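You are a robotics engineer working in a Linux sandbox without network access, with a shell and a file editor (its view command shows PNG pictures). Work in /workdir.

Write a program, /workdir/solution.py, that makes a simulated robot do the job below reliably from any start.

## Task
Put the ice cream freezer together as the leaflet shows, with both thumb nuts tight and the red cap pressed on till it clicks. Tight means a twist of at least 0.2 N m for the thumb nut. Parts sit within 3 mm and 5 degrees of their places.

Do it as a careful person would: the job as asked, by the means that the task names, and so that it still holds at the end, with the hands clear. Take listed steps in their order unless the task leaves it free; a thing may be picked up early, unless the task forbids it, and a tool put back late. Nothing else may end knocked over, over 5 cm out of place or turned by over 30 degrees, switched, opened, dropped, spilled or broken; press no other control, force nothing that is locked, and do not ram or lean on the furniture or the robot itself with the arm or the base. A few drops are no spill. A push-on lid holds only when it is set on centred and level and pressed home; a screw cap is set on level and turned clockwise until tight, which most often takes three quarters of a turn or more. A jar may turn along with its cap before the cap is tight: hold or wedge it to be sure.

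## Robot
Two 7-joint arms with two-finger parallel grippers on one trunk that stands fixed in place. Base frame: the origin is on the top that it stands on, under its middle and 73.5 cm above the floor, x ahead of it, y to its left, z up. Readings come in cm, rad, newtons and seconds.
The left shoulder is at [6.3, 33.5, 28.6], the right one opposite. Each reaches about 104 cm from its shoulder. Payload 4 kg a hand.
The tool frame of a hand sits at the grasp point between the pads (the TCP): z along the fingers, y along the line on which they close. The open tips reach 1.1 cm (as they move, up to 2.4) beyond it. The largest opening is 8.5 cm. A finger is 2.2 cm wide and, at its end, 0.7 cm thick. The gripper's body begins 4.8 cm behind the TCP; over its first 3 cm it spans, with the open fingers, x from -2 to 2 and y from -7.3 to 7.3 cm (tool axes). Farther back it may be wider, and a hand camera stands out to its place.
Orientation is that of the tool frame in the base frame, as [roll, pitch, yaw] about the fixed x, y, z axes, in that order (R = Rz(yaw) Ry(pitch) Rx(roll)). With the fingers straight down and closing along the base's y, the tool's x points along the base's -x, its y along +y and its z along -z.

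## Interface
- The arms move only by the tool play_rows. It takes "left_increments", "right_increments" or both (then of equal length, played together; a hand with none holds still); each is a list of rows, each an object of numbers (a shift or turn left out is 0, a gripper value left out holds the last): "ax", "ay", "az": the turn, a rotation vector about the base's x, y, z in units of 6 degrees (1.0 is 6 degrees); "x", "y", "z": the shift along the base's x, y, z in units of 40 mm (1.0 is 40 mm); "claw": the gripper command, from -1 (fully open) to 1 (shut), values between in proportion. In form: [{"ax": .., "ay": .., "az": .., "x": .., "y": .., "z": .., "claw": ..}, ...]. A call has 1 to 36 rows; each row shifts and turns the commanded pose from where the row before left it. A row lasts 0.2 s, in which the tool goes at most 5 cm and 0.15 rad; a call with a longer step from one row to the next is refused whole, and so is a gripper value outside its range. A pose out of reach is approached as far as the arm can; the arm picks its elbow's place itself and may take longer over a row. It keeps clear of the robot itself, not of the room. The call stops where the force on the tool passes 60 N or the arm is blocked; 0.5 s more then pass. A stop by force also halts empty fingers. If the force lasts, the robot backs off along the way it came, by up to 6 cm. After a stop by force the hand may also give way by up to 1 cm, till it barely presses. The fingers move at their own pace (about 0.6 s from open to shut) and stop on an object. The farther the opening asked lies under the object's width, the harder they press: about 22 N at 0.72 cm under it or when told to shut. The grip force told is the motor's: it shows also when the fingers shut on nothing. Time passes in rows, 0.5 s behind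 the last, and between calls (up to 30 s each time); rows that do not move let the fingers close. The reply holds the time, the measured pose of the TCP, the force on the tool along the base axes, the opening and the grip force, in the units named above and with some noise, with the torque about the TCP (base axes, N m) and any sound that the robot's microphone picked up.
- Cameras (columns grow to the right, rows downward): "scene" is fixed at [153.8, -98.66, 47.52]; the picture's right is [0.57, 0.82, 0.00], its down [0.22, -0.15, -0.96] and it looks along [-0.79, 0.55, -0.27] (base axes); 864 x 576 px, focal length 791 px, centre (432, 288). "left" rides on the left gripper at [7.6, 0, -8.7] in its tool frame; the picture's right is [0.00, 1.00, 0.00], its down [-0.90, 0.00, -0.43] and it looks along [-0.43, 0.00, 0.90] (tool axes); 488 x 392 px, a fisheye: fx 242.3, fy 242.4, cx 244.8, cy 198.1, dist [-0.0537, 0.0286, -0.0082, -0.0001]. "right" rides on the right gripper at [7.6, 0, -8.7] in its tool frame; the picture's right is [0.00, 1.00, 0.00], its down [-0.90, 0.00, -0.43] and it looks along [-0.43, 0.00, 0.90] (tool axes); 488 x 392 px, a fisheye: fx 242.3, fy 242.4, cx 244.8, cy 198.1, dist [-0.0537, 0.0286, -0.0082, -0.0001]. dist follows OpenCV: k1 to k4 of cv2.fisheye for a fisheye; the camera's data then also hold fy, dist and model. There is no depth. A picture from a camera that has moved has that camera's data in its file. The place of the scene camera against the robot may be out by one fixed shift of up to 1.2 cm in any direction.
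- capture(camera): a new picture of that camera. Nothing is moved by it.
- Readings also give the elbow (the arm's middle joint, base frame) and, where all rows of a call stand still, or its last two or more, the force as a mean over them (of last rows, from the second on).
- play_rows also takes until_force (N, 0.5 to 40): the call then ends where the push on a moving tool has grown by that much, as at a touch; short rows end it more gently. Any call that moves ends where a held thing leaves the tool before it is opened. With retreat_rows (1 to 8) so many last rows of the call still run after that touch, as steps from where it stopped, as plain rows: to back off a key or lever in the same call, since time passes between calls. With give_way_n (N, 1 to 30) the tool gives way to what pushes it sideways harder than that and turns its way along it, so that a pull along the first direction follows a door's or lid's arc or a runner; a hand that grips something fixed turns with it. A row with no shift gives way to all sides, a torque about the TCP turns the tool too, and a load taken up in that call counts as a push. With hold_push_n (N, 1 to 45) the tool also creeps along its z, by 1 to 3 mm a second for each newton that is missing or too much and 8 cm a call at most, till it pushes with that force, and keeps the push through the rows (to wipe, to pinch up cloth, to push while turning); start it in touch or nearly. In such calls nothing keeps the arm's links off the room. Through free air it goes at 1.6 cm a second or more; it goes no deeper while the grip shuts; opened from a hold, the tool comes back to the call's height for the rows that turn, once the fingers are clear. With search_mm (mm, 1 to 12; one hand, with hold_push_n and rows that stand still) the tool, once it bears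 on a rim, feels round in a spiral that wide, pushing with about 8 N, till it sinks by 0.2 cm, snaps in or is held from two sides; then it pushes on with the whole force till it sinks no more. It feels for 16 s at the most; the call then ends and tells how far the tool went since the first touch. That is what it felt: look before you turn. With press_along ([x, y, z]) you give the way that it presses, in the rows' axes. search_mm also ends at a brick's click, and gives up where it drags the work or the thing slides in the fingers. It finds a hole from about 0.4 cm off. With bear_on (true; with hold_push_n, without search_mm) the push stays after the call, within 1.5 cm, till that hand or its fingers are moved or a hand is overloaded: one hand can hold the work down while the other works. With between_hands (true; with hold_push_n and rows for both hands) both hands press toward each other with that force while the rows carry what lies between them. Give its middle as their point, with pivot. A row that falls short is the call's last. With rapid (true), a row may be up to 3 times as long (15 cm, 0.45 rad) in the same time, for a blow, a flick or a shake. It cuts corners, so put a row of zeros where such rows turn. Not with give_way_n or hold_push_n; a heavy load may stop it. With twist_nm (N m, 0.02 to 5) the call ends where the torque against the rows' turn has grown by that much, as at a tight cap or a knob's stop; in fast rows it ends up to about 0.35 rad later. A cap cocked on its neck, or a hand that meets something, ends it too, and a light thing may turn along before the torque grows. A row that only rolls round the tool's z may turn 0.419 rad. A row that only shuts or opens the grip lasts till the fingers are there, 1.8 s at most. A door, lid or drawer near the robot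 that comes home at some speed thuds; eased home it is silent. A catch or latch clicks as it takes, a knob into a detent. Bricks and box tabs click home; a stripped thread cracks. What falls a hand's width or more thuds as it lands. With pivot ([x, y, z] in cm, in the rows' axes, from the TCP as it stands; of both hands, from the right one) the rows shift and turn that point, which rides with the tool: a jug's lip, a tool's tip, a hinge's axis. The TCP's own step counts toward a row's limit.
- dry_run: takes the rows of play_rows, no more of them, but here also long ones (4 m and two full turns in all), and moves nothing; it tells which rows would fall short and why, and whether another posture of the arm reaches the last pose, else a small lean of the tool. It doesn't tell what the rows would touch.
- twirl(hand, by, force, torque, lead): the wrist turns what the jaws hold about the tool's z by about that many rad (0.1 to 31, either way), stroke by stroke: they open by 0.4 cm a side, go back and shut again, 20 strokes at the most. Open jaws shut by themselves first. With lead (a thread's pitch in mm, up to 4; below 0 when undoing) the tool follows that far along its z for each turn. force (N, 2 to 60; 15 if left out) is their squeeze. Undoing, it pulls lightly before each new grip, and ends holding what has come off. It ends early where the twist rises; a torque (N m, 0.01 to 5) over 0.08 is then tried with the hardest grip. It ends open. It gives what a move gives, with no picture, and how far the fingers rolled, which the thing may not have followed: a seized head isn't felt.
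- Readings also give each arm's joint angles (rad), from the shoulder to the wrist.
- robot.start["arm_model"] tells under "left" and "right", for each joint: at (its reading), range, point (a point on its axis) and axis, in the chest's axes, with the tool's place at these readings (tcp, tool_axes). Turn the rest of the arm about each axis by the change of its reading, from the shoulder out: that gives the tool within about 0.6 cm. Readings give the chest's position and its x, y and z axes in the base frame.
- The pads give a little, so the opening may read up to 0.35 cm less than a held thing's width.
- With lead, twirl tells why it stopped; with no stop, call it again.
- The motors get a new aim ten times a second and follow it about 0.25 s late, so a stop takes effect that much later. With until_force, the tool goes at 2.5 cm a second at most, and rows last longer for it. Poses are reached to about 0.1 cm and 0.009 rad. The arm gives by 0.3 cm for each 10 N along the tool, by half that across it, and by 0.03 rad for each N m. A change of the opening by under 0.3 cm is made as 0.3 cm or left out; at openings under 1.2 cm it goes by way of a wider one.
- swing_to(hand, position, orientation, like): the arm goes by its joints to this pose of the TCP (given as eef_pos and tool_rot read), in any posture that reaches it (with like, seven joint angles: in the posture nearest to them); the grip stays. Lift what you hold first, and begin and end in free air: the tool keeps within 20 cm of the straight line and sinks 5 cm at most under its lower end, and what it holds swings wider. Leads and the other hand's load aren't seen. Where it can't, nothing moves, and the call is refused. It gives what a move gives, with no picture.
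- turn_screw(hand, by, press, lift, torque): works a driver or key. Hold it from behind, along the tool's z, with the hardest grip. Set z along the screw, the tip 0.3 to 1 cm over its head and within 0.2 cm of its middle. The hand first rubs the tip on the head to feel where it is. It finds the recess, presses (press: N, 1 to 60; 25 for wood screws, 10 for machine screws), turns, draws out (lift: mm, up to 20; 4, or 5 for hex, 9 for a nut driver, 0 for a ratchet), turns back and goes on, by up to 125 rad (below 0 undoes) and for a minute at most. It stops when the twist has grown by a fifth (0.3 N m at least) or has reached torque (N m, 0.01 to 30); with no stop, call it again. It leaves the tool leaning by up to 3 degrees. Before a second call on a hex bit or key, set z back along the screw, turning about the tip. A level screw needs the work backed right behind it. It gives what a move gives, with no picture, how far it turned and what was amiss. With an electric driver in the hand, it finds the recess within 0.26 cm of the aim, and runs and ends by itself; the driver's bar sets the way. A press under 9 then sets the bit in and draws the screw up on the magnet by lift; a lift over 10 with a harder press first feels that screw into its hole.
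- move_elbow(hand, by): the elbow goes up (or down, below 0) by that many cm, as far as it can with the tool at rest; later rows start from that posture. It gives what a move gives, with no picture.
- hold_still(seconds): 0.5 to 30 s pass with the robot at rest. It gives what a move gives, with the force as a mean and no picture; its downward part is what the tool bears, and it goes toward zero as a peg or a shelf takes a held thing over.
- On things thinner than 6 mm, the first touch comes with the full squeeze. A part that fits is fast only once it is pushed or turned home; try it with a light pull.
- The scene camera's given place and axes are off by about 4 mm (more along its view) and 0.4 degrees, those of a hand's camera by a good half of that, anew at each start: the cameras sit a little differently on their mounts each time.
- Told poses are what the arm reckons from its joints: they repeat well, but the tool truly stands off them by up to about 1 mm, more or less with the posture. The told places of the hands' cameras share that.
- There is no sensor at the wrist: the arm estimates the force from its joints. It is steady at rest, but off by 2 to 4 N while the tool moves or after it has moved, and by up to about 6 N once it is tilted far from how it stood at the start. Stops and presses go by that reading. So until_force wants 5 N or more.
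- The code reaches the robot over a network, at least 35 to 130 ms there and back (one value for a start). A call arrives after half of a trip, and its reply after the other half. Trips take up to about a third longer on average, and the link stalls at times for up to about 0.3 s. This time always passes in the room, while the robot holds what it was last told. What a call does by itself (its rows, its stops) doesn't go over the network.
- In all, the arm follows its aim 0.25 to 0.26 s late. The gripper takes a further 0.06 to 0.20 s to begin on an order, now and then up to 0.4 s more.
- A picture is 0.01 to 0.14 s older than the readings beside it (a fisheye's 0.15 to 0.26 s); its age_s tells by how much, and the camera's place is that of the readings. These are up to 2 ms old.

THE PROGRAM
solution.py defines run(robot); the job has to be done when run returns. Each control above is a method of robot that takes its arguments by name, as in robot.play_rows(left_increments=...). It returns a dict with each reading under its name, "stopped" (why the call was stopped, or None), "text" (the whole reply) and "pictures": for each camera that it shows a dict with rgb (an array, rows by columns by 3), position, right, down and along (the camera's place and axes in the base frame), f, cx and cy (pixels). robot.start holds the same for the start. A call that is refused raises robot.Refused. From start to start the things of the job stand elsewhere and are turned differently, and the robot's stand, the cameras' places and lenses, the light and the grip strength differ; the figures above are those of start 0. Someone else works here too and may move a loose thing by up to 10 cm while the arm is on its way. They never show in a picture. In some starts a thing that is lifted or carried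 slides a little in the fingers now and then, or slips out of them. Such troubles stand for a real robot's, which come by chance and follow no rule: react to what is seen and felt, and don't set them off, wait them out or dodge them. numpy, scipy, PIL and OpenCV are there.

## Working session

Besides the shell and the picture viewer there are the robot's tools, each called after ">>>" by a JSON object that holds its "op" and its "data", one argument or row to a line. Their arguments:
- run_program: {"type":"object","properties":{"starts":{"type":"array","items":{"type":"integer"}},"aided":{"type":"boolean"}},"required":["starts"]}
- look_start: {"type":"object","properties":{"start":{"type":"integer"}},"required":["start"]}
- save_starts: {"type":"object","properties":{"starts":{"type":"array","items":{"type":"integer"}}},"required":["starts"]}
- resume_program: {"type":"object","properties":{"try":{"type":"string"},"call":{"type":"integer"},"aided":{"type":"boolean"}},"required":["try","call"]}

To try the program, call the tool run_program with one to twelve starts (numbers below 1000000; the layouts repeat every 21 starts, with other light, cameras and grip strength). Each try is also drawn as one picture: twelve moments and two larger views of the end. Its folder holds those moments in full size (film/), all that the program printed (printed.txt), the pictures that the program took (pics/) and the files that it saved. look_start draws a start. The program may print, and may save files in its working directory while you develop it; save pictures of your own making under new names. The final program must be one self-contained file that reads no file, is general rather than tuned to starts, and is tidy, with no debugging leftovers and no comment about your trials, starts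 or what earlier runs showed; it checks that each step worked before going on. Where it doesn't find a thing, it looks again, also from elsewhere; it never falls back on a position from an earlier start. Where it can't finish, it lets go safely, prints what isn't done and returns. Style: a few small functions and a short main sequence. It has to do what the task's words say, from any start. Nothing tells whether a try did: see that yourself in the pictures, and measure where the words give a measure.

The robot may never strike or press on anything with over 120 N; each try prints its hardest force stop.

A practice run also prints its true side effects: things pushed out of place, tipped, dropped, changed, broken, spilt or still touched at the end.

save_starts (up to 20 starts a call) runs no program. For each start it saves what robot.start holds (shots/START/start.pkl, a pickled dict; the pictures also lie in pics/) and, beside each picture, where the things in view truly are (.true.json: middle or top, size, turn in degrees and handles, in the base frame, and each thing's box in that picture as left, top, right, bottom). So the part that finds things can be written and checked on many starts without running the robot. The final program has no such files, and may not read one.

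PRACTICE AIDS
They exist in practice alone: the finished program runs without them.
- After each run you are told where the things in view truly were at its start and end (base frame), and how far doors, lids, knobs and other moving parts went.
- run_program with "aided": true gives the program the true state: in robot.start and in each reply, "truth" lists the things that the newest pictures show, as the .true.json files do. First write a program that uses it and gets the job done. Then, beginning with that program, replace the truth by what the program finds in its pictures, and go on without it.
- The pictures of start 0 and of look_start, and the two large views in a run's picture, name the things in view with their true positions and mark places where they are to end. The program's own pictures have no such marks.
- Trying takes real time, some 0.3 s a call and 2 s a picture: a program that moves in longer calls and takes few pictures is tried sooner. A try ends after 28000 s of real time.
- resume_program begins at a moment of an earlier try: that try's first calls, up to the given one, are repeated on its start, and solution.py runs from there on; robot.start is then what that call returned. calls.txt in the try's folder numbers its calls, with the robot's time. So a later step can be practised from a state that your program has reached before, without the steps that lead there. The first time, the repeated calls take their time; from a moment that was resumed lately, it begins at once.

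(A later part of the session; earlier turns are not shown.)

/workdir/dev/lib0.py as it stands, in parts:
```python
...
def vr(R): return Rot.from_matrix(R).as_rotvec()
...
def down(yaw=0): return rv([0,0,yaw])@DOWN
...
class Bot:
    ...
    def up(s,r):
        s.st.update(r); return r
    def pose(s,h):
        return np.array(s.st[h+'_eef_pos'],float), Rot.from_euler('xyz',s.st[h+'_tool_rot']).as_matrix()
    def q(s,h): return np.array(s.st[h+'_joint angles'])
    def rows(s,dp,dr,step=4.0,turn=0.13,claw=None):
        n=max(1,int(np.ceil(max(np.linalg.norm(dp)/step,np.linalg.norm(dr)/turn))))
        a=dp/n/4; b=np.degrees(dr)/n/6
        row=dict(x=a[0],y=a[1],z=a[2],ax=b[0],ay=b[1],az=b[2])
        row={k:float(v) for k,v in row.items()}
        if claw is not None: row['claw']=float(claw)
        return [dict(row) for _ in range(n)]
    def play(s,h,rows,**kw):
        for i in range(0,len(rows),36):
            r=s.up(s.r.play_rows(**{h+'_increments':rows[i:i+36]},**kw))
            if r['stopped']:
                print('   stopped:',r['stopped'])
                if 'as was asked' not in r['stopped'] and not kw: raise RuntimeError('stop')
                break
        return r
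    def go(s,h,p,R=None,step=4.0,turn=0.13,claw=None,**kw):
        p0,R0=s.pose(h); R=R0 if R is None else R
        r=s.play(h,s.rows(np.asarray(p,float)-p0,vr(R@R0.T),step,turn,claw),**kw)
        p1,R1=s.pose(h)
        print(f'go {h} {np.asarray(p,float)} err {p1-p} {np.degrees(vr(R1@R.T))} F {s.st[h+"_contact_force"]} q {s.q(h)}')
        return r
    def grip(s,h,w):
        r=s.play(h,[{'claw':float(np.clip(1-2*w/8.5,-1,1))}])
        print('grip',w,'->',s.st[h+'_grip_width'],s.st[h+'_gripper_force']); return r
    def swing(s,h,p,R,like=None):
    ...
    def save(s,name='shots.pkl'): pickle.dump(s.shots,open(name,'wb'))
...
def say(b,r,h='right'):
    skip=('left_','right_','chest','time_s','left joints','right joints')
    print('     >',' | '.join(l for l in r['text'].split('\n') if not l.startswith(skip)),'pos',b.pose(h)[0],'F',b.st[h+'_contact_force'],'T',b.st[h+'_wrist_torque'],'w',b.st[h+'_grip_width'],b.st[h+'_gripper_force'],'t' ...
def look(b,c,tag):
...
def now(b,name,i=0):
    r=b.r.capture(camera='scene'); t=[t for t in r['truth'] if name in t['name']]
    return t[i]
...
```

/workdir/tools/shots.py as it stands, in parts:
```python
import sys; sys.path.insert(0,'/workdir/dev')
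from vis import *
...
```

>>> {"op": "resume_program", "data": {
  "try": "017_start30",
  "call": 199,
  "aided": true
}}

```text
start 30: the program ran to its end; ended at 539 s after 57 calls; force stops 0; side effects: none; picture: runs/018_start30/film.png
truly, at the start (base frame, cm): pine freezer tub middle [51.2, -17.1, 10.0], turned 0.0 degrees; cream can middle [32.2, -20.7, 7.3], turned 0.0 degrees; dasher middle [29.6, -9.6, 10.3], turned -29.0 degrees; can lid middle [30.9, -32.6, 2.4], turned 75.0 degrees; top bridge middle [76.8, -19.6, 2.3], turned 170.0 degrees; freezer crank middle [77.9, -31.7, 4.1], turned -134.0 degrees; thumb nut middle [48.4, -36.9, 2.0], turned 162.0 degrees; thumb nut middle [63.3, -34.7, 2.0], turned 159.0 degrees; crank cap middle [40.1, -28.6, 2.1], turned -119.0 degrees; leaflet middle [75.1, 11.9, 13.3], turned 1.0 degrees
truly, at the end (base frame, cm): pine freezer tub middle [50.8, -17.2, 10.0], turned -5.0 degrees; cream can middle [50.8, -17.3, 8.7], turned -4.0 degrees; dasher middle [50.8, -17.2, 12.1], turned -5.0 degrees; can lid middle [50.8, -17.2, 15.2], turned 71.0 degrees; top bridge middle [50.9, -17.2, 17.5], turned 175.0 degrees; freezer crank middle [77.9, -31.7, 4.1], turned -134.0 degrees; thumb nut middle [48.4, -36.9, 2.0], turned 162.0 degrees; thumb nut middle [60.7, -18.0, 18.1], turned 134.0 degrees; crank cap middle [40.0, -28.6, 2.1], turned -119.0 degrees; blue pastry board middle [51.2, -21.1, 0.6], turned 0.0 degrees; leaflet middle [75.1, 11.9, 13.3], turned 1.0 degrees; green cutting board middle [51.0, -11.5, -14.5], turned 0.0 degrees
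   truth pine freezer tub [50.9, -17.4, 10.0] -1.0 0 [1.2, 18.8]
   truth thumb nut [48.4, -36.9, 2.0] 162.0 0 [1.2, 2.7]
   truth thumb nut [60.8, -17.5, 18.5] 40.0 0 [17.7, 19.2]
     > fingers rolled: 3.002 | strokes: 3 pos [ 60.74 -17.42  20.48] F [-1.9, 0.9, -2.3] T [-0.04, -0.34, 0.06] w 4.19 0.1 t 402.7
   truth pine freezer tub [50.9, -17.4, 10.0] -1.0 0 [1.2, 18.8]
   truth thumb nut [48.4, -36.9, 2.0] 162.0 0 [1.2, 2.7]
   truth thumb nut [60.8, -17.5, 18.4] -131.0 0 [17.7, 19.2]
     > fingers rolled: 3.002 | strokes: 3 pos [ 60.8  -17.54  20.46] F [-2.0, -0.2, -0.8] T [0.13, -0.33, -0.02] w 4.19 0.0 t 421.9
   truth pine freezer tub [50.9, -17.4, 10.0] -1.0 0 [1.2, 18.8]
   truth thumb nut [48.4, -36.9, 2.0] 162.0 0 [1.2, 2.7]
   truth thumb nut [60.8, -17.5, 18.4] 56.0 0 [17.6, 19.1]
     > fingers rolled: 3.002 | strokes: 2 pos [ 60.8  -17.53  20.44] F [-1.0, 1.7, -2.4] T [-0.26, -0.11, 0.0] w 4.24 0.1 t 440.3
   truth pine freezer tub [51.0, -17.4, 10.0] -1.0 0 [1.2, 18.8]
   truth thumb nut [48.4, -36.9, 2.0] 162.0 0 [1.2, 2.7]
   truth thumb nut [60.9, -17.5, 18.3] -116.0 0 [17.6, 19.1]
     > fingers rolled: 3.002 | strokes: 3 pos [ 60.83 -17.52  20.39] F [-1.3, -0.1, -2.9] T [0.09, -0.31, 0.01] w 3.92 0.0 t 465.8
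   truth pine freezer tub [51.0, -17.4, 10.0] -1.0 0 [1.2, 18.8]
   truth thumb nut [48.4, -36.9, 2.0] 162.0 0 [1.2, 2.7]
   truth thumb nut [60.9, -17.5, 18.2] 71.0 0 [17.5, 19.0]
     > fingers rolled: 3.002 | strokes: 3 pos [ 60.86 -17.51  20.3 ] F [-0.8, -0.2, -1.0] T [0.08, -0.18, -0.12] w 3.92 0.1 t 491.6
   truth pine freezer tub [51.0, -17.4, 10.0] -1.0 0 [1.2, 18.8]
   truth thumb nut [48.4, -36.9, 2.0] 162.0 0 [1.2, 2.7]
   truth thumb nut [60.9, -17.6, 18.2] -100.0 0 [17.4, 18.9]
     > fingers rolled: 2.496 | strokes: 4 | stopped: the twist at the wrist rose to the torque asked for pos [ 60.9  -17.57  20.28] F [0.7, 0.0, -3.1] T [0.11, -0.07, -0.01] w 3.92 0.0 t 524.7
   truth pine freezer tub [50.9, -17.3, 10.0] -3.0 0 [1.2, 18.8]
   truth thumb nut [48.4, -36.9, 2.0] 162.0 0 [1.2, 2.7]
   truth thumb nut [60.8, -17.8, 18.1] 137.0 0 [17.4, 18.9]
     > fingers rolled: 0.017 | strokes: 2 | stopped: the twist at the wrist rose to the torque asked for pos [ 60.98 -17.66  20.23] F [-0.3, 1.4, -2.8] T [-0.16, -0.05, -0.11] w 3.92 0.0 t 537.5
   truth pine freezer tub [50.8, -17.2, 10.0] -5.0 0 [1.2, 18.8]
   truth thumb nut [48.4, -36.9, 2.0] 162.0 0 [1.2, 2.7]
   truth thumb nut [60.7, -18.0, 18.1] 134.0 0 [17.4, 18.9]
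```

```bash
cd /workdir; grep -v "^go\|^travel\|48.4" runs/018_start30/printed.txt | cut -c1-330
```

```text
     > fingers rolled: 3.002 | strokes: 3 pos [ 60.82 -17.5   20.9 ] F [-1.2, 1.6, -2.5] T [-0.19, -0.22, -0.05] w 4.24 0.1 t 249.1
   truth pine freezer tub [50.9, -17.4, 10.0] -1.0 0 [1.2, 18.8]
   truth thumb nut [60.8, -17.5, 18.8] -8.0 0 [18.1, 19.6]
     > fingers rolled: 3.002 | strokes: 3 pos [ 60.82 -17.39  20.81] F [-2.2, 0.8, -2.1] T [-0.11, -0.43, -0.08] w 4.0 0.2 t 268.0
   truth pine freezer tub [50.9, -17.4, 10.0] -1.0 0 [1.2, 18.8]
   truth thumb nut [60.8, -17.5, 18.8] -180.0 0 [18.0, 19.5]
     > fingers rolled: 3.002 | strokes: 2 pos [ 60.77 -17.53  20.77] F [-1.0, -1.1, -0.9] T [0.2, -0.25, 0.08] w 4.19 0.0 t 286.6
   truth pine freezer tub [50.9, -17.4, 10.0] -1.0 0 [1.2, 18.8]
   truth thumb nut [60.8, -17.5, 18.7] 8.0 0 [18.0, 19.5]
     > fingers rolled: 3.002 | strokes: 3 pos [ 60.78 -17.58  20.72] F [-1.3, 0.5, -1.3] T [0.02, -0.27, -0.01] w 4.19 0.0 t 313.4
   truth pine freezer tub [50.9, -17.4, 10.0] -1.0 0 [1.2, 18.8]
   truth thumb nut [60.8, -17.5, 18.7] -164.0 0 [17.9, 19.4]
     > fingers rolled: 3.002 | strokes: 2 pos [ 60.77 -17.48  20.67] F [-1.1, -1.4, -2.5] T [0.24, -0.31, -0.15] w 4.19 0.1 t 331.7
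   truth pine freezer tub [50.9, -17.4, 10.0] -1.0 0 [1.2, 18.8]
   truth thumb nut [60.8, -17.5, 18.6] 25.0 0 [17.9, 19.4]
     > fingers rolled: 3.002 | strokes: 3 pos [ 60.76 -17.58  20.63] F [0.0, 0.9, -1.3] T [-0.03, -0.1, -0.04] w 4.19 0.1 t 357.5
   truth pine freezer tub [50.9, -17.4, 10.0] -1.0 0 [1.2, 18.8]
   truth thumb nut [60.8, -17.5, 18.5] -148.0 0 [17.8, 19.3]
     > fingers rolled: 3.002 | strokes: 3 pos [ 60.77 -17.51  20.57] F [-1.3, -0.2, -2.2] T [0.09, -0.17, 0.04] w 4.19 0.0 t 376.4
   truth pine freezer tub [50.9, -17.4, 10.0] -1.0 0 [1.2, 18.8]
   truth thumb nut [60.8, -17.5, 18.5] 40.0 0 [17.7, 19.2]
     > fingers rolled: 3.002 | strokes: 3 pos [ 60.74 -17.42  20.48] F [-1.9, 0.9, -2.3] T [-0.04, -0.34, 0.06] w 4.19 0.1 t 402.7
   truth pine freezer tub [50.9, -17.4, 10.0] -1.0 0 [1.2, 18.8]
   truth thumb nut [60.8, -17.5, 18.4] -131.0 0 [17.7, 19.2]
     > fingers rolled: 3.002 | strokes: 3 pos [ 60.8  -17.54  20.46] F [-2.0, -0.2, -0.8] T [0.13, -0.33, -0.02] w 4.19 0.0 t 421.9
   truth pine freezer tub [50.9, -17.4, 10.0] -1.0 0 [1.2, 18.8]
   truth thumb nut [60.8, -17.5, 18.4] 56.0 0 [17.6, 19.1]
     > fingers rolled: 3.002 | strokes: 2 pos [ 60.8  -17.53  20.44] F [-1.0, 1.7, -2.4] T [-0.26, -0.11, 0.0] w 4.24 0.1 t 440.3
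   truth pine freezer tub [51.0, -17.4, 10.0] -1.0 0 [1.2, 18.8]
   truth thumb nut [60.9, -17.5, 18.3] -116.0 0 [17.6, 19.1]
     > fingers rolled: 3.002 | strokes: 3 pos [ 60.83 -17.52  20.39] F [-1.3, -0.1, -2.9] T [0.09, -0.31, 0.01] w 3.92 0.0 t 465.8
   truth pine freezer tub [51.0, -17.4, 10.0] -1.0 0 [1.2, 18.8]
   truth thumb nut [60.9, -17.5, 18.2] 71.0 0 [17.5, 19.0]
     > fingers rolled: 3.002 | strokes: 3 pos [ 60.86 -17.51  20.3 ] F [-0.8, -0.2, -1.0] T [0.08, -0.18, -0.12] w 3.92 0.1 t 491.6
   truth pine freezer tub [51.0, -17.4, 10.0] -1.0 0 [1.2, 18.8]
   truth thumb nut [60.9, -17.6, 18.2] -100.0 0 [17.4, 18.9]
     > fingers rolled: 2.496 | strokes: 4 | stopped: the twist at the wrist rose to the torque asked for pos [ 60.9  -17.57  20.28] F [0.7, 0.0, -3.1] T [0.11, -0.07, -0.01] w 3.92 0.0 t 524.7
   truth pine freezer tub [50.9, -17.3, 10.0] -3.0 0 [1.2, 18.8]
   truth thumb nut [60.8, -17.8, 18.1] 137.0 0 [17.4, 18.9]
     > fingers rolled: 0.017 | strokes: 2 | stopped: the twist at the wrist rose to the torque asked for pos [ 60.98 -17.66  20.23] F [-0.3, 1.4, -2.8] T [-0.16, -0.05, -0.11] w 3.92 0.0 t 537.5
   truth pine freezer tub [50.8, -17.2, 10.0] -5.0 0 [1.2, 18.8]
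   truth thumb nut [60.7, -18.0, 18.1] 134.0 0 [17.4, 18.9]
```

```bash
cd /workdir; grep twirl runs/018_start30/calls.txt | tail -4; cat > solution.py <<'EOF'
import sys; sys.path.insert(0,'/workdir/dev')
from lib0 import *
def run(robot):
    b=Bot(robot); h='right'
    b.up(robot.hold_still(seconds=0.5))
    try:
        b.go(h,b.pose(h)[0],down(np.pi+np.radians(60)))
        b.grip(h,0)
        for i in range(40):
            st=15 if i<5 else 3
            r=b.play(h,b.rows(np.zeros(3),np.radians([0,0,-st]))+[{'x':0.}]*3)
            t=now(b,'tub'); n=now(b,'nut',1)
            print('TURN',round(np.degrees(vr(b.pose(h)[1]@down(np.pi).T))[2],1),b.st[h+'_wrist_torque'],b.st[h+'_contact_force'],t['centre'],t['yaw'],n['yaw'],n['yaw']-t['yaw'],b.st[h+'_grip_width'],[l for l in r['text'].split('\n') if 'heard' in l or 'mean' in l])
            if t['yaw']<-12: break
    except Exception as e: print(repr(e))
    b.save()
EOF
```

```text
241 465.8 s twirl
245 491.6 s twirl
249 524.7 s twirl
253 537.5 s twirl
```

>>> {"op": "resume_program", "data": {
  "try": "018_start30",
  "call": 245,
  "aided": true
}}

```text
start 30: the program ran to its end; ended at 540 s after 123 calls; force stops 0; side effects: churn nut1 is still touched; picture: runs/019_start30/film.png
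truly, at the start (base frame, cm): pine freezer tub middle [51.2, -17.1, 10.0], turned 0.0 degrees; cream can middle [32.2, -20.7, 7.3], turned 0.0 degrees; dasher middle [29.6, -9.6, 10.3], turned -29.0 degrees; can lid middle [30.9, -32.6, 2.4], turned 75.0 degrees; top bridge middle [76.8, -19.6, 2.3], turned 170.0 degrees; freezer crank middle [77.9, -31.7, 4.1], turned -134.0 degrees; thumb nut middle [48.4, -36.9, 2.0], turned 162.0 degrees; thumb nut middle [63.3, -34.7, 2.0], turned 159.0 degrees; crank cap middle [40.1, -28.6, 2.1], turned -119.0 degrees; leaflet middle [75.1, 11.9, 13.3], turned 1.0 degrees
truly, at the end (base frame, cm): pine freezer tub middle [50.3, -17.8, 10.0], turned -4.0 degrees; cream can middle [50.4, -17.9, 8.7], turned -4.0 degrees; dasher middle [50.3, -17.9, 12.1], turned -5.0 degrees; can lid middle [50.4, -17.8, 15.2], turned 71.0 degrees; top bridge middle [50.4, -17.8, 17.5], turned 175.0 degrees; freezer crank middle [77.9, -31.7, 4.1], turned -134.0 degrees; thumb nut middle [48.4, -36.9, 2.0], turned 162.0 degrees; thumb nut middle [60.2, -18.5, 18.2], turned -117.0 degrees; crank cap middle [40.0, -28.6, 2.1], turned -119.0 degrees; blue pastry board middle [51.2, -21.1, 0.6], turned 0.0 degrees; leaflet middle [75.1, 11.9, 13.3], turned 1.0 degrees; green cutting board middle [51.0, -11.5, -14.5], turned 0.0 degrees
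 -17.8, 10.0] -4.0 -117.0 -113.0 2.59 []
TURN 152.8 [0.09, -0.19, -0.12] [4.3, 0.9, 2.2] [50.4, -17.8, 10.0] -4.0 -117.0 -113.0 2.59 []
TURN 152.8 [0.11, -0.18, -0.13] [4.3, 0.9, 2.1] [50.4, -17.8, 10.0] -4.0 -117.0 -113.0 2.59 []
TURN 152.8 [0.12, -0.18, -0.13] [4.2, 0.8, 2.2] [50.4, -17.8, 10.0] -4.0 -117.0 -113.0 2.59 []
TURN 152.8 [0.1, -0.17, -0.13] [4.3, 0.9, 2.2] [50.3, -17.8, 10.0] -4.0 -117.0 -113.0 2.59 []
TURN 152.8 [0.11, -0.17, -0.13] [4.1, 0.8, 2.3] [50.3, -17.8, 10.0] -4.0 -117.0 -113.0 2.59 []
TURN 152.8 [0.11, -0.18, -0.14] [4.1, 0.9, 2.2] [50.3, -17.8, 10.0] -4.0 -117.0 -113.0 2.59 []
TURN 152.8 [0.11, -0.18, -0.13] [4.1, 0.9, 2.1] [50.3, -17.8, 10.0] -4.0 -117.0 -113.0 2.59 []
TURN 152.8 [0.11, -0.18, -0.12] [4.0, 0.8, 2.3] [50.3, -17.8, 10.0] -4.0 -117.0 -113.0 2.59 []
TURN 152.8 [0.11, -0.17, -0.13] [4.1, 0.8, 2.2] [50.3, -17.8, 10.0] -4.0 -117.0 -113.0 2.59 []
TURN 152.8 [0.1, -0.17, -0.14] [4.0, 0.9, 2.2] [50.3, -17.8, 10.0] -4.0 -117.0 -113.0 2.59 []
TURN 152.8 [0.1, -0.17, -0.13] [4.0, 0.8, 2.2] [50.3, -17.8, 10.0] -4.0 -117.0 -113.0 2.59 []
TURN 152.8 [0.1, -0.18, -0.13] [4.0, 0.9, 2.2] [50.3, -17.8, 10.0] -4.0 -117.0 -113.0 2.59 []
TURN 152.8 [0.1, -0.16, -0.14] [4.1, 0.8, 2.2] [50.3, -17.8, 10.0] -4.0 -117.0 -113.0 2.59 []
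TURN 152.8 [0.1, -0.16, -0.14] [4.0, 0.9, 2.3] [50.3, -17.8, 10.0] -4.0 -117.0 -113.0 2.59 []
TURN 152.8 [0.1, -0.16, -0.14] [4.0, 0.9, 2.3] [50.3, -17.8, 10.0] -4.0 -117.0 -113.0 2.59 []
TURN 152.8 [0.08, -0.16, -0.13] [4.1, 1.0, 2.2] [50.3, -17.8, 10.0] -4.0 -117.0 -113.0 2.59 []
TURN 152.8 [0.09, -0.17, -0.14] [3.9, 0.9, 2.3] [50.3, -17.8, 10.0] -4.0 -117.0 -113.0 2.59 []
TURN 152.8 [0.1, -0.17, -0.13] [4.0, 0.9, 2.4] [50.3, -17.8, 10.0] -4.0 -117.0 -113.0 2.59 []
TURN 152.8 [0.05, -0.1, -0.15] [4.3, 1.4, 2.3] [50.3, -17.8, 10.0] -4.0 -117.0 -113.0 2.59 []
TURN 152.8 [0.04, -0.08, -0.15] [4.4, 1.3, 2.2] [50.3, -17.8, 10.0] -4.0 -117.0 -113.0 2.59 []
TURN 152.8 [0.03, -0.1, -0.15] [4.3, 1.4, 2.2] [50.3, -17.8, 10.0] -4.0 -117.0 -113.0 2.59 []
TURN 152.8 [0.03, -0.06, -0.13] [4.3, 1.4, 2.3] [50.3, -17.8, 10.0] -4.0 -117.0 -113.0 2.59 []
TURN 152.8 [0.05, -0.11, -0.16] [4.1, 1.4, 2.3] [50.3, -17.8, 10.0] -4.0 -117.0 -113.0 2.59 []
TURN 152.8 [0.04, -0.12, -0.14] [4.1, 1.5, 2.3] [50.3, -17.8, 10.0] -4.0 -117.0 -113.0 2.59 []
TURN 152.8 [0.07, -0.14, -0.16] [3.8, 1.3, 2.3] [50.3, -17.8, 10.0] -4.0 -117.0 -113.0 2.59 []
TURN 152.8 [0.1, -0.15, -0.14] [3.8, 1.3, 2.2] [50.3, -17.8, 10.0] -4.0 -117.0 -113.0 2.59 []
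```

```bash
cd /workdir; cat runs/019_start30/printed.txt | cut -c1-230
```

```text
go right [ 60.84 -17.52  20.31] err [-0.16  0.   -0.02] [-1.47 -0.31 96.47] F [-1.4, 1.6, -3.5] q [ 0.81  1.36  2.04  1.24 -1.51  2.05 -3.06]
grip 0 -> 2.75 23.7
TURN 156.1 [0.01, -0.1, 0.0] [2.4, 2.6, -0.4] [51.0, -17.5, 10.0] -1.0 -101.0 -100.0 2.75 []
TURN 155.7 [0.03, -0.15, 0.01] [2.9, 2.1, -0.5] [50.9, -17.5, 10.0] -1.0 -102.0 -101.0 2.75 []
TURN 155.2 [-0.03, -0.15, 0.0] [2.9, 1.2, -0.8] [50.8, -17.6, 10.0] -2.0 -105.0 -103.0 2.72 []
TURN 154.8 [-0.03, -0.12, -0.06] [1.8, 2.3, 0.6] [50.8, -17.6, 10.0] -2.0 -115.0 -113.0 2.59 []
TURN 154.3 [-0.01, -0.18, -0.05] [2.3, 2.3, 0.7] [50.7, -17.7, 10.0] -3.0 -116.0 -113.0 2.59 []
TURN 154.3 [0.0, -0.19, -0.07] [2.2, 2.2, 0.8] [50.7, -17.7, 10.0] -3.0 -116.0 -113.0 2.59 ['left_mean force: [4.5, -4.63, 0.0]', 'right_mean force: [2.32, 2.18, 0.79]']
TURN 153.9 [-0.03, -0.13, -0.11] [3.5, 1.6, 1.0] [50.7, -17.7, 10.0] -3.0 -116.0 -113.0 2.59 ['left_mean force: [4.51, -4.64, 0.02]', 'right_mean force: [3.51, 1.71, 1.12]']
TURN 153.8 [0.07, -0.04, -0.13] [4.7, 0.2, 0.3] [50.6, -17.7, 10.0] -3.0 -116.0 -113.0 2.59 []
TURN 153.8 [0.2, 0.02, -0.15] [5.0, 1.4, 2.3] [50.5, -17.7, 10.0] -3.0 -116.0 -113.0 2.59 ['left_mean force: [4.48, -4.58, 0.0]', 'right_mean force: [4.86, 0.91, 1.9]']
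TURN 153.8 [0.17, 0.0, -0.15] [4.9, 1.4, 2.5] [50.5, -17.7, 10.0] -3.0 -116.0 -113.0 2.59 ['left_mean force: [4.49, -4.59, -0.02]', 'right_mean force: [4.94, 1.37, 2.38]']
TURN 153.2 [-0.03, 0.09, -0.17] [4.7, 1.8, 2.6] [50.4, -17.8, 10.0] -4.0 -117.0 -113.0 2.59 ['left_mean force: [4.46, -4.58, 0.0]', 'right_mean force: [4.64, 1.77, 2.77]']
TURN 152.8 [-0.01, -0.18, -0.11] [2.9, 1.1, 2.1] [50.4, -17.8, 10.0] -4.0 -117.0 -113.0 2.59 ['left_mean force: [4.46, -4.59, -0.04]', 'right_mean force: [3.09, 1.15, 2.11]']
TURN 152.8 [0.05, -0.19, -0.12] [4.2, 1.1, 2.5] [50.4, -17.8, 10.0] -4.0 -117.0 -113.0 2.59 ['left_mean force: [4.46, -4.61, -0.06]', 'right_mean force: [4.26, 1.13, 2.21]']
TURN 152.8 [0.09, -0.2, -0.11] [4.3, 1.0, 2.1] [50.4, -17.8, 10.0] -4.0 -117.0 -113.0 2.59 []
TURN 152.8 [0.09, -0.19, -0.12] [4.3, 0.9, 2.2] [50.4, -17.8, 10.0] -4.0 -117.0 -113.0 2.59 []
TURN 152.8 [0.11, -0.18, -0.13] [4.3, 0.9, 2.1] [50.4, -17.8, 10.0] -4.0 -117.0 -113.0 2.59 []
TURN 152.8 [0.12, -0.18, -0.13] [4.2, 0.8, 2.2] [50.4, -17.8, 10.0] -4.0 -117.0 -113.0 2.59 []
TURN 152.8 [0.1, -0.17, -0.13] [4.3, 0.9, 2.2] [50.3, -17.8, 10.0] -4.0 -117.0 -113.0 2.59 []
TURN 152.8 [0.11, -0.17, -0.13] [4.1, 0.8, 2.3] [50.3, -17.8, 10.0] -4.0 -117.0 -113.0 2.59 []
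TURN 152.8 [0.11, -0.18, -0.14] [4.1, 0.9, 2.2] [50.3, -17.8, 10.0] -4.0 -117.0 -113.0 2.59 []
TURN 152.8 [0.11, -0.18, -0.13] [4.1, 0.9, 2.1] [50.3, -17.8, 10.0] -4.0 -117.0 -113.0 2.59 []
TURN 152.8 [0.11, -0.18, -0.12] [4.0, 0.8, 2.3] [50.3, -17.8, 10.0] -4.0 -117.0 -113.0 2.59 []
TURN 152.8 [0.11, -0.17, -0.13] [4.1, 0.8, 2.2] [50.3, -17.8, 10.0] -4.0 -117.0 -113.0 2.59 []
TURN 152.8 [0.1, -0.17, -0.14] [4.0, 0.9, 2.2] [50.3, -17.8, 10.0] -4.0 -117.0 -113.0 2.59 []
TURN 152.8 [0.1, -0.17, -0.13] [4.0, 0.8, 2.2] [50.3, -17.8, 10.0] -4.0 -117.0 -113.0 2.59 []
TURN 152.8 [0.1, -0.18, -0.13] [4.0, 0.9, 2.2] [50.3, -17.8, 10.0] -4.0 -117.0 -113.0 2.59 []
TURN 152.8 [0.1, -0.16, -0.14] [4.1, 0.8, 2.2] [50.3, -17.8, 10.0] -4.0 -117.0 -113.0 2.59 []
TURN 152.8 [0.1, -0.16, -0.14] [4.0, 0.9, 2.3] [50.3, -17.8, 10.0] -4.0 -117.0 -113.0 2.59 []
TURN 152.8 [0.1, -0.16, -0.14] [4.0, 0.9, 2.3] [50.3, -17.8, 10.0] -4.0 -117.0 -113.0 2.59 []
TURN 152.8 [0.08, -0.16, -0.13] [4.1, 1.0, 2.2] [50.3, -17.8, 10.0] -4.0 -117.0 -113.0 2.59 []
TURN 152.8 [0.09, -0.17, -0.14] [3.9, 0.9, 2.3] [50.3, -17.8, 10.0] -4.0 -117.0 -113.0 2.59 []
TURN 152.8 [0.1, -0.17, -0.13] [4.0, 0.9, 2.4] [50.3, -17.8, 10.0] -4.0 -117.0 -113.0 2.59 []
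TURN 152.8 [0.05, -0.1, -0.15] [4.3, 1.4, 2.3] [50.3, -17.8, 10.0] -4.0 -117.0 -113.0 2.59 []
TURN 152.8 [0.04, -0.08, -0.15] [4.4, 1.3, 2.2] [50.3, -17.8, 10.0] -4.0 -117.0 -113.0 2.59 []
TURN 152.8 [0.03, -0.1, -0.15] [4.3, 1.4, 2.2] [50.3, -17.8, 10.0] -4.0 -117.0 -113.0 2.59 []
TURN 152.8 [0.03, -0.06, -0.13] [4.3, 1.4, 2.3] [50.3, -17.8, 10.0] -4.0 -117.0 -113.0 2.59 []
TURN 152.8 [0.05, -0.11, -0.16] [4.1, 1.4, 2.3] [50.3, -17.8, 10.0] -4.0 -117.0 -113.0 2.59 []
TURN 152.8 [0.04, -0.12, -0.14] [4.1, 1.5, 2.3] [50.3, -17.8, 10.0] -4.0 -117.0 -113.0 2.59 []
TURN 152.8 [0.07, -0.14, -0.16] [3.8, 1.3, 2.3] [50.3, -17.8, 10.0] -4.0 -117.0 -113.0 2.59 []
TURN 152.8 [0.1, -0.15, -0.14] [3.8, 1.3, 2.2] [50.3, -17.8, 10.0] -4.0 -117.0 -113.0 2.59 []
```

```bash
cd /workdir; cat > solution.py <<'EOF'
import sys; sys.path.insert(0,'/workdir/dev')
from lib0 import *
def run(robot):
    b=Bot(robot); h='right'
    b.up(robot.hold_still(seconds=0.5)); print(b.q(h))
    try:
        b.play(h,b.rows(np.zeros(3),np.array([0,0,b.q(h)[6]+1.5]),turn=0.4)); print(b.q(h))
        b.grip(h,0)
        for i in range(45):
            st=15 if i<6 else 3
            r=b.play(h,b.rows(np.zeros(3),np.radians([0,0,-st]),turn=0.1)+[{'x':0.}]*3)
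            t=now(b,'tub'); n=now(b,'nut',1)
            print('TURN',round(np.degrees(b.q(h)[6]),1),b.st[h+'_wrist_torque'],b.st[h+'_contact_force'],t['centre'],t['yaw'],n['yaw'],n['yaw']-t['yaw'],b.st[h+'_grip_width'],[l for l in r['text'].split('\n') if 'heard' in l])
            if t['yaw']<-15: break
    except Exception as e: print(repr(e))
    b.save()
EOF
```

```text
(no output)
```

>>> {"op": "resume_program", "data": {
  "try": "018_start30",
  "call": 245,
  "aided": true
}}

```text
start 30: the program ran to its end; ended at 554 s after 138 calls; force stops 0; side effects: churn nut1 is still touched; picture: runs/020_start30/film.png
truly, at the start (base frame, cm): pine freezer tub middle [51.2, -17.1, 10.0], turned 0.0 degrees; cream can middle [32.2, -20.7, 7.3], turned 0.0 degrees; dasher middle [29.6, -9.6, 10.3], turned -29.0 degrees; can lid middle [30.9, -32.6, 2.4], turned 75.0 degrees; top bridge middle [76.8, -19.6, 2.3], turned 170.0 degrees; freezer crank middle [77.9, -31.7, 4.1], turned -134.0 degrees; thumb nut middle [48.4, -36.9, 2.0], turned 162.0 degrees; thumb nut middle [63.3, -34.7, 2.0], turned 159.0 degrees; crank cap middle [40.1, -28.6, 2.1], turned -119.0 degrees; leaflet middle [75.1, 11.9, 13.3], turned 1.0 degrees
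truly, at the end (base frame, cm): pine freezer tub middle [49.4, -18.1, 10.0], turned -7.0 degrees; cream can middle [49.4, -18.2, 8.7], turned -7.0 degrees; dasher middle [49.4, -18.2, 12.1], turned -8.0 degrees; can lid middle [49.4, -18.2, 15.2], turned 68.0 degrees; top bridge middle [49.5, -18.2, 17.5], turned 172.0 degrees; freezer crank middle [77.8, -31.7, 4.1], turned -134.0 degrees; thumb nut middle [48.4, -36.9, 2.0], turned 162.0 degrees; thumb nut middle [59.2, -19.4, 18.2], turned -120.0 degrees; crank cap middle [40.0, -28.6, 2.1], turned -119.0 degrees; blue pastry board middle [51.2, -21.1, 0.6], turned 0.0 degrees; leaflet middle [75.1, 11.9, 13.3], turned 1.0 degrees; green cutting board middle [51.0, -11.5, -14.5], turned 0.0 degrees
.0 2.59 []
TURN -175.8 [-0.05, -0.06, 0.03] [3.8, 1.8, 3.9] [49.9, -17.9, 10.0] -5.0 -118.0 -113.0 2.59 []
TURN -175.6 [-0.04, -0.24, 0.01] [3.8, 2.0, 3.8] [49.9, -17.9, 10.0] -5.0 -118.0 -113.0 2.59 []
TURN -175.4 [-0.1, -0.15, -0.04] [4.9, 2.5, 3.7] [49.8, -17.9, 10.0] -6.0 -118.0 -112.0 2.59 []
TURN -175.6 [-0.21, -0.18, 0.03] [4.1, 3.8, 3.9] [49.8, -18.0, 10.0] -6.0 -118.0 -112.0 2.59 []
TURN -175.6 [-0.28, -0.19, -0.04] [4.3, 3.5, 3.9] [49.7, -18.0, 10.0] -6.0 -119.0 -113.0 2.59 []
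TURN -175.4 [-0.28, -0.23, -0.05] [3.8, 3.6, 3.8] [49.6, -18.0, 10.0] -6.0 -119.0 -113.0 2.59 []
TURN -175.5 [-0.35, -0.1, -0.04] [4.3, 4.1, 3.9] [49.6, -18.1, 10.0] -7.0 -119.0 -112.0 2.59 []
TURN -175.2 [-0.35, -0.18, -0.07] [3.7, 4.1, 3.7] [49.5, -18.1, 10.0] -7.0 -119.0 -112.0 2.59 []
TURN -175.5 [-0.25, -0.16, 0.0] [4.4, 3.9, 4.8] [49.5, -18.1, 10.0] -7.0 -120.0 -113.0 2.59 []
TURN -175.3 [-0.19, -0.14, 0.01] [4.4, 3.5, 4.3] [49.4, -18.1, 10.0] -7.0 -120.0 -113.0 2.59 []
TURN -175.5 [-0.14, -0.11, -0.01] [4.4, 3.1, 4.1] [49.4, -18.1, 10.0] -7.0 -120.0 -113.0 2.59 []
TURN -175.5 [-0.14, -0.1, 0.0] [4.5, 3.1, 4.1] [49.4, -18.1, 10.0] -7.0 -120.0 -113.0 2.59 []
TURN -175.5 [-0.14, -0.1, 0.01] [4.4, 3.1, 4.2] [49.4, -18.1, 10.0] -7.0 -120.0 -113.0 2.59 []
TURN -175.5 [-0.14, -0.12, 0.01] [4.3, 3.0, 4.3] [49.4, -18.1, 10.0] -7.0 -120.0 -113.0 2.59 []
TURN -175.5 [-0.16, -0.11, 0.01] [4.3, 3.1, 4.3] [49.4, -18.1, 10.0] -7.0 -120.0 -113.0 2.59 []
TURN -175.5 [-0.15, -0.1, 0.01] [4.4, 3.1, 4.2] [49.4, -18.1, 10.0] -7.0 -120.0 -113.0 2.59 []
TURN -175.5 [-0.15, -0.11, 0.01] [4.3, 3.1, 4.2] [49.4, -18.1, 10.0] -7.0 -120.0 -113.0 2.59 []
TURN -175.5 [-0.14, -0.1, 0.01] [4.3, 3.0, 4.2] [49.4, -18.1, 10.0] -7.0 -120.0 -113.0 2.59 []
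TURN -175.5 [-0.16, -0.11, 0.01] [4.2, 3.0, 4.2] [49.4, -18.1, 10.0] -7.0 -120.0 -113.0 2.59 []
TURN -175.5 [-0.15, -0.1, 0.01] [4.3, 3.0, 4.2] [49.4, -18.1, 10.0] -7.0 -120.0 -113.0 2.59 []
TURN -175.5 [-0.16, -0.11, 0.01] [4.2, 3.0, 4.3] [49.4, -18.1, 10.0] -7.0 -120.0 -113.0 2.59 []
TURN -175.5 [-0.15, -0.11, 0.0] [4.1, 3.0, 4.2] [49.4, -18.1, 10.0] -7.0 -120.0 -113.0 2.59 []
TURN -175.5 [-0.14, -0.11, 0.0] [4.1, 2.9, 4.2] [49.4, -18.1, 10.0] -7.0 -120.0 -113.0 2.59 []
TURN -175.5 [-0.16, -0.11, 0.0] [4.2, 3.0, 4.3] [49.4, -18.1, 10.0] -7.0 -120.0 -113.0 2.59 []
TURN -175.5 [-0.15, -0.12, 0.0] [4.1, 3.0, 4.2] [49.4, -18.1, 10.0] -7.0 -120.0 -113.0 2.59 []
TURN -175.5 [-0.15, -0.12, 0.01] [4.1, 2.9, 4.2] [49.4, -18.1, 10.0] -7.0 -120.0 -113.0 2.59 []
```

```bash
cd /workdir; cat runs/020_start30/printed.txt | cut -c1-230
```

```text
[ 0.58  0.72  0.59  1.23 -0.39  1.27 -2.55]
[ 0.81  1.36  2.02  1.23 -1.49  2.04 -3.06]
grip 0 -> 2.75 24.1
TURN -175.3 [-0.24, -0.27, 0.02] [0.7, 0.6, -2.6] [51.0, -17.4, 10.0] -1.0 -101.0 -100.0 2.75 []
TURN -175.3 [-0.2, -0.29, 0.02] [2.2, 1.2, -2.1] [50.9, -17.5, 10.0] -1.0 -103.0 -102.0 2.72 []
TURN -175.4 [-0.24, -0.19, 0.02] [1.8, 2.8, -2.4] [50.8, -17.5, 10.0] -1.0 -113.0 -112.0 2.59 []
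TURN -175.5 [-0.23, -0.02, 0.06] [2.3, 2.0, -1.2] [50.7, -17.6, 10.0] -2.0 -114.0 -112.0 2.59 []
TURN -175.4 [-0.3, -0.06, 0.02] [3.7, 2.3, -0.6] [50.7, -17.6, 10.0] -2.0 -114.0 -112.0 2.59 []
TURN -175.3 [-0.15, -0.24, 0.0] [3.1, 1.6, -0.1] [50.6, -17.6, 10.0] -2.0 -114.0 -112.0 2.59 []
TURN -175.5 [0.02, -0.17, -0.03] [-1.1, 1.0, 1.1] [50.5, -17.6, 10.0] -3.0 -115.0 -112.0 2.59 []
TURN -175.3 [-0.04, -0.13, 0.0] [1.8, 1.9, 1.5] [50.5, -17.6, 10.0] -3.0 -115.0 -112.0 2.59 []
TURN -175.5 [-0.01, -0.14, -0.02] [3.0, 1.9, 0.3] [50.5, -17.7, 10.0] -3.0 -115.0 -112.0 2.59 []
TURN -175.5 [-0.05, -0.13, 0.01] [2.7, 1.8, 0.2] [50.5, -17.7, 10.0] -3.0 -115.0 -112.0 2.59 []
TURN -175.5 [0.0, -0.02, -0.06] [4.2, 0.6, 1.7] [50.4, -17.7, 10.0] -3.0 -116.0 -113.0 2.59 []
TURN -175.6 [0.03, -0.06, -0.02] [3.3, 2.0, 2.3] [50.3, -17.7, 10.0] -4.0 -116.0 -112.0 2.59 []
TURN -175.5 [-0.04, -0.02, -0.03] [4.7, 1.6, 2.2] [50.3, -17.8, 10.0] -4.0 -116.0 -112.0 2.59 []
TURN -175.3 [0.06, -0.14, -0.01] [3.7, 1.1, 2.4] [50.2, -17.8, 10.0] -4.0 -116.0 -112.0 2.59 []
TURN -175.5 [0.1, -0.15, -0.03] [3.6, 0.9, 2.7] [50.2, -17.8, 10.0] -4.0 -117.0 -113.0 2.59 []
TURN -175.7 [0.15, -0.15, 0.04] [3.6, -0.1, 2.2] [50.1, -17.8, 10.0] -4.0 -117.0 -113.0 2.59 []
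TURN -175.5 [0.14, -0.18, 0.04] [3.6, 0.7, 1.9] [50.0, -17.9, 10.0] -5.0 -117.0 -112.0 2.59 []
TURN -175.6 [0.0, -0.24, 0.0] [3.0, 1.4, 2.3] [50.0, -17.9, 10.0] -5.0 -118.0 -113.0 2.59 []
TURN -175.6 [0.01, -0.23, 0.01] [2.9, 1.3, 2.2] [50.0, -17.9, 10.0] -5.0 -118.0 -113.0 2.59 []
TURN -175.8 [-0.05, -0.06, 0.03] [3.8, 1.8, 3.9] [49.9, -17.9, 10.0] -5.0 -118.0 -113.0 2.59 []
TURN -175.6 [-0.04, -0.24, 0.01] [3.8, 2.0, 3.8] [49.9, -17.9, 10.0] -5.0 -118.0 -113.0 2.59 []
TURN -175.4 [-0.1, -0.15, -0.04] [4.9, 2.5, 3.7] [49.8, -17.9, 10.0] -6.0 -118.0 -112.0 2.59 []
TURN -175.6 [-0.21, -0.18, 0.03] [4.1, 3.8, 3.9] [49.8, -18.0, 10.0] -6.0 -118.0 -112.0 2.59 []
TURN -175.6 [-0.28, -0.19, -0.04] [4.3, 3.5, 3.9] [49.7, -18.0, 10.0] -6.0 -119.0 -113.0 2.59 []
TURN -175.4 [-0.28, -0.23, -0.05] [3.8, 3.6, 3.8] [49.6, -18.0, 10.0] -6.0 -119.0 -113.0 2.59 []
TURN -175.5 [-0.35, -0.1, -0.04] [4.3, 4.1, 3.9] [49.6, -18.1, 10.0] -7.0 -119.0 -112.0 2.59 []
TURN -175.2 [-0.35, -0.18, -0.07] [3.7, 4.1, 3.7] [49.5, -18.1, 10.0] -7.0 -119.0 -112.0 2.59 []
TURN -175.5 [-0.25, -0.16, 0.0] [4.4, 3.9, 4.8] [49.5, -18.1, 10.0] -7.0 -120.0 -113.0 2.59 []
TURN -175.3 [-0.19, -0.14, 0.01] [4.4, 3.5, 4.3] [49.4, -18.1, 10.0] -7.0 -120.0 -113.0 2.59 []
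TURN -175.5 [-0.14, -0.11, -0.01] [4.4, 3.1, 4.1] [49.4, -18.1, 10.0] -7.0 -120.0 -113.0 2.59 []
TURN -175.5 [-0.14, -0.1, 0.0] [4.5, 3.1, 4.1] [49.4, -18.1, 10.0] -7.0 -120.0 -113.0 2.59 []
TURN -175.5 [-0.14, -0.1, 0.01] [4.4, 3.1, 4.2] [49.4, -18.1, 10.0] -7.0 -120.0 -113.0 2.59 []
TURN -175.5 [-0.14, -0.12, 0.01] [4.3, 3.0, 4.3] [49.4, -18.1, 10.0] -7.0 -120.0 -113.0 2.59 []
TURN -175.5 [-0.16, -0.11, 0.01] [4.3, 3.1, 4.3] [49.4, -18.1, 10.0] -7.0 -120.0 -113.0 2.59 []
TURN -175.5 [-0.15, -0.1, 0.01] [4.4, 3.1, 4.2] [49.4, -18.1, 10.0] -7.0 -120.0 -113.0 2.59 []
TURN -175.5 [-0.15, -0.11, 0.01] [4.3, 3.1, 4.2] [49.4, -18.1, 10.0] -7.0 -120.0 -113.0 2.59 []
TURN -175.5 [-0.14, -0.1, 0.01] [4.3, 3.0, 4.2] [49.4, -18.1, 10.0] -7.0 -120.0 -113.0 2.59 []
TURN -175.5 [-0.16, -0.11, 0.01] [4.2, 3.0, 4.2] [49.4, -18.1, 10.0] -7.0 -120.0 -113.0 2.59 []
TURN -175.5 [-0.15, -0.1, 0.01] [4.3, 3.0, 4.2] [49.4, -18.1, 10.0] -7.0 -120.0 -113.0 2.59 []
TURN -175.5 [-0.16, -0.11, 0.01] [4.2, 3.0, 4.3] [49.4, -18.1, 10.0] -7.0 -120.0 -113.0 2.59 []
TURN -175.5 [-0.15, -0.11, 0.0] [4.1, 3.0, 4.2] [49.4, -18.1, 10.0] -7.0 -120.0 -113.0 2.59 []
TURN -175.5 [-0.14, -0.11, 0.0] [4.1, 2.9, 4.2] [49.4, -18.1, 10.0] -7.0 -120.0 -113.0 2.59 []
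TURN -175.5 [-0.16, -0.11, 0.0] [4.2, 3.0, 4.3] [49.4, -18.1, 10.0] -7.0 -120.0 -113.0 2.59 []
TURN -175.5 [-0.15, -0.12, 0.0] [4.1, 3.0, 4.2] [49.4, -18.1, 10.0] -7.0 -120.0 -113.0 2.59 []
TURN -175.5 [-0.15, -0.12, 0.01] [4.1, 2.9, 4.2] [49.4, -18.1, 10.0] -7.0 -120.0 -113.0 2.59 []
```

```bash
cd /workdir; sed -i 's/np.array(\[0,0,b.q(h)\[6\]+1.5\])/np.array([0,0,2.0-b.q(h)[6]])/; s/range(45)/range(26)/' solution.py; sed -i "s/print('TURN'/print('TURN',file=open('t.txt','a'),*(/; s/if 'heard' in l\])$/if 'heard' in l]))/; s/\*(,/*(/" solution.py; grep TURN solution.py
```

```text
            print('TURN',file=open('t.txt','a'),*(round(np.degrees(b.q(h)[6]),1),b.st[h+'_wrist_torque'],b.st[h+'_contact_force'],t['centre'],t['yaw'],n['yaw'],n['yaw']-t['yaw'],b.st[h+'_grip_width'],[l for l in r['text'].split('\n') if 'heard' in l]))
```

>>> {"op": "resume_program", "data": {
  "try": "018_start30",
  "call": 245,
  "aided": true
}}

```text
start 30: the program ran to its end; ended at 542 s after 81 calls; force stops 0; side effects: churn nut1 is still touched; picture: runs/021_start30/film.png
truly, at the start (base frame, cm): pine freezer tub middle [51.2, -17.1, 10.0], turned 0.0 degrees; cream can middle [32.2, -20.7, 7.3], turned 0.0 degrees; dasher middle [29.6, -9.6, 10.3], turned -29.0 degrees; can lid middle [30.9, -32.6, 2.4], turned 75.0 degrees; top bridge middle [76.8, -19.6, 2.3], turned 170.0 degrees; freezer crank middle [77.9, -31.7, 4.1], turned -134.0 degrees; thumb nut middle [48.4, -36.9, 2.0], turned 162.0 degrees; thumb nut middle [63.3, -34.7, 2.0], turned 159.0 degrees; crank cap middle [40.1, -28.6, 2.1], turned -119.0 degrees; leaflet middle [75.1, 11.9, 13.3], turned 1.0 degrees
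truly, at the end (base frame, cm): pine freezer tub middle [50.9, -17.4, 10.0], turned -1.0 degrees; cream can middle [51.0, -17.5, 8.7], turned -1.0 degrees; dasher middle [50.9, -17.4, 12.1], turned -2.0 degrees; can lid middle [50.9, -17.4, 15.2], turned 74.0 degrees; top bridge middle [51.0, -17.4, 17.5], turned 178.0 degrees; freezer crank middle [77.9, -31.7, 4.1], turned -134.0 degrees; thumb nut middle [48.4, -36.9, 2.0], turned 162.0 degrees; thumb nut middle [60.8, -17.6, 18.1], turned 137.0 degrees; crank cap middle [40.0, -28.5, 2.1], turned -119.0 degrees; blue pastry board middle [51.2, -21.1, 0.6], turned 0.0 degrees; leaflet middle [75.1, 11.9, 13.3], turned 1.0 degrees; green cutting board middle [51.0, -11.5, -14.5], turned 0.0 degrees
[ 0.58  0.72  0.59  1.23 -0.39  1.27 -2.55]
[-0.18  0.97 -1.16  1.14  0.88  1.52  1.19]
grip 0 -> 2.72 24.1
```

```bash
cd /workdir; cat runs/021_start30/t.txt | cut -c1-230
```

```text
TURN 54.7 [0.1, -0.09, 0.02] [1.7, -1.8, -0.5] [51.0, -17.4, 10.0] -1.0 -116.0 -115.0 2.72 []
TURN 41.5 [0.1, -0.39, 0.06] [0.5, -0.9, -0.3] [51.0, -17.4, 10.0] -1.0 -131.0 -130.0 2.72 []
TURN 27.7 [0.02, -0.39, 0.0] [1.0, -1.3, -1.1] [51.0, -17.4, 10.0] -1.0 -156.0 -155.0 2.59 []
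TURN 14.5 [0.1, -0.16, 0.01] [2.7, -1.3, -3.7] [50.9, -17.4, 10.0] -1.0 -170.0 -169.0 2.59 []
TURN 1.2 [0.12, -0.19, -0.09] [-1.8, -0.3, -0.7] [50.9, -17.4, 10.0] -1.0 175.0 176.0 2.59 []
TURN -12.5 [0.04, -0.2, -0.07] [-1.3, 0.0, -1.2] [50.9, -17.4, 10.0] -1.0 160.0 161.0 2.59 []
TURN -15.1 [0.08, -0.18, -0.04] [-1.5, -0.4, -1.3] [50.9, -17.4, 10.0] -1.0 157.0 158.0 2.59 []
TURN -18.0 [0.15, -0.15, 0.07] [-1.2, -0.2, -1.9] [50.9, -17.4, 10.0] -1.0 154.0 155.0 2.59 []
TURN -20.5 [0.2, -0.31, -0.02] [-1.5, -0.5, -2.9] [50.9, -17.4, 10.0] -1.0 151.0 152.0 2.56 []
TURN -22.8 [-0.03, -0.52, 0.02] [-2.4, 0.7, -1.6] [50.9, -17.4, 10.0] -1.0 148.0 149.0 2.59 []
TURN -25.6 [-0.13, -0.42, 0.07] [-2.4, 1.3, -1.7] [50.9, -17.4, 10.0] -1.0 145.0 146.0 2.59 []
TURN -28.1 [-0.16, -0.52, 0.12] [-1.7, 1.1, -2.1] [50.9, -17.4, 10.0] -1.0 143.0 144.0 2.59 []
TURN -30.7 [-0.14, -0.06, 0.11] [-0.9, -1.9, -0.3] [50.9, -17.4, 10.0] -1.0 141.0 142.0 2.59 []
TURN -33.2 [-0.29, -0.19, 0.27] [0.9, -0.9, -1.1] [50.9, -17.4, 10.0] -1.0 139.0 140.0 2.64 []
TURN -36.5 [0.1, -0.33, 0.17] [-0.1, -2.4, -2.3] [50.9, -17.4, 10.0] -1.0 138.0 139.0 2.69 []
TURN -39.5 [-0.26, -0.07, 0.14] [-0.4, -2.6, -1.1] [50.9, -17.4, 10.0] -1.0 138.0 139.0 2.69 []
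TURN -42.0 [-0.09, -0.14, 0.15] [-0.8, -2.4, -1.2] [50.9, -17.4, 10.0] -1.0 138.0 139.0 2.72 []
TURN -44.5 [-0.1, -0.1, 0.11] [-2.3, -1.2, -1.1] [50.9, -17.4, 10.0] -1.0 138.0 139.0 2.75 []
TURN -47.3 [-0.05, -0.01, 0.11] [0.2, -0.9, -0.4] [50.9, -17.4, 10.0] -1.0 137.0 138.0 2.75 []
TURN -49.8 [0.04, -0.1, 0.16] [-0.3, 0.0, -0.7] [50.9, -17.4, 10.0] -1.0 137.0 138.0 2.8 []
TURN -52.7 [-0.16, -0.35, 0.2] [-1.6, 1.0, -0.2] [50.9, -17.4, 10.0] -1.0 137.0 138.0 2.8 []
TURN -55.3 [0.06, -0.21, 0.19] [-1.4, -0.1, 0.4] [50.9, -17.4, 10.0] -1.0 137.0 138.0 2.8 []
TURN -57.9 [0.19, -0.05, 0.15] [-0.2, -0.4, -0.7] [50.9, -17.4, 10.0] -1.0 137.0 138.0 2.75 []
TURN -60.7 [0.31, -0.11, 0.05] [-0.4, -0.5, -2.0] [50.9, -17.4, 10.0] -1.0 137.0 138.0 2.75 []
TURN -63.4 [0.29, -0.09, 0.03] [-0.1, 0.2, -1.8] [50.9, -17.4, 10.0] -1.0 137.0 138.0 2.72 []
TURN -66.0 [0.19, -0.11, -0.09] [-1.2, -0.6, -2.6] [50.9, -17.4, 10.0] -1.0 137.0 138.0 2.69 []
```

```bash
cd /workdir; cat > solution.py <<'EOF'
import sys; sys.path.insert(0,'/workdir/dev')
from lib0 import *
def run(robot):
    b=Bot(robot); h='right'
    b.up(robot.hold_still(seconds=0.5)); print(b.q(h))
    try:
        for by,tq in [(6,0.06),(1,0.2),(1,0.25),(1,0.3),(1,0.35),(1,0.4),(1,0.5),(0.5,0.7)]:
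            r=b.up(robot.twirl(hand=h,by=by,force=15,torque=tq,lead=1.25)); t=now(b,'tub'); n=now(b,'nut',1)
            print(by,tq,[l for l in r['text'].split('\n') if not l.startswith(('left','right','chest'))],t['centre'],t['yaw'],n['yaw']-t['yaw'],b.q(h))
    except Exception as e: print(repr(e))
    b.save()
EOF
```

```text
(no output)
```

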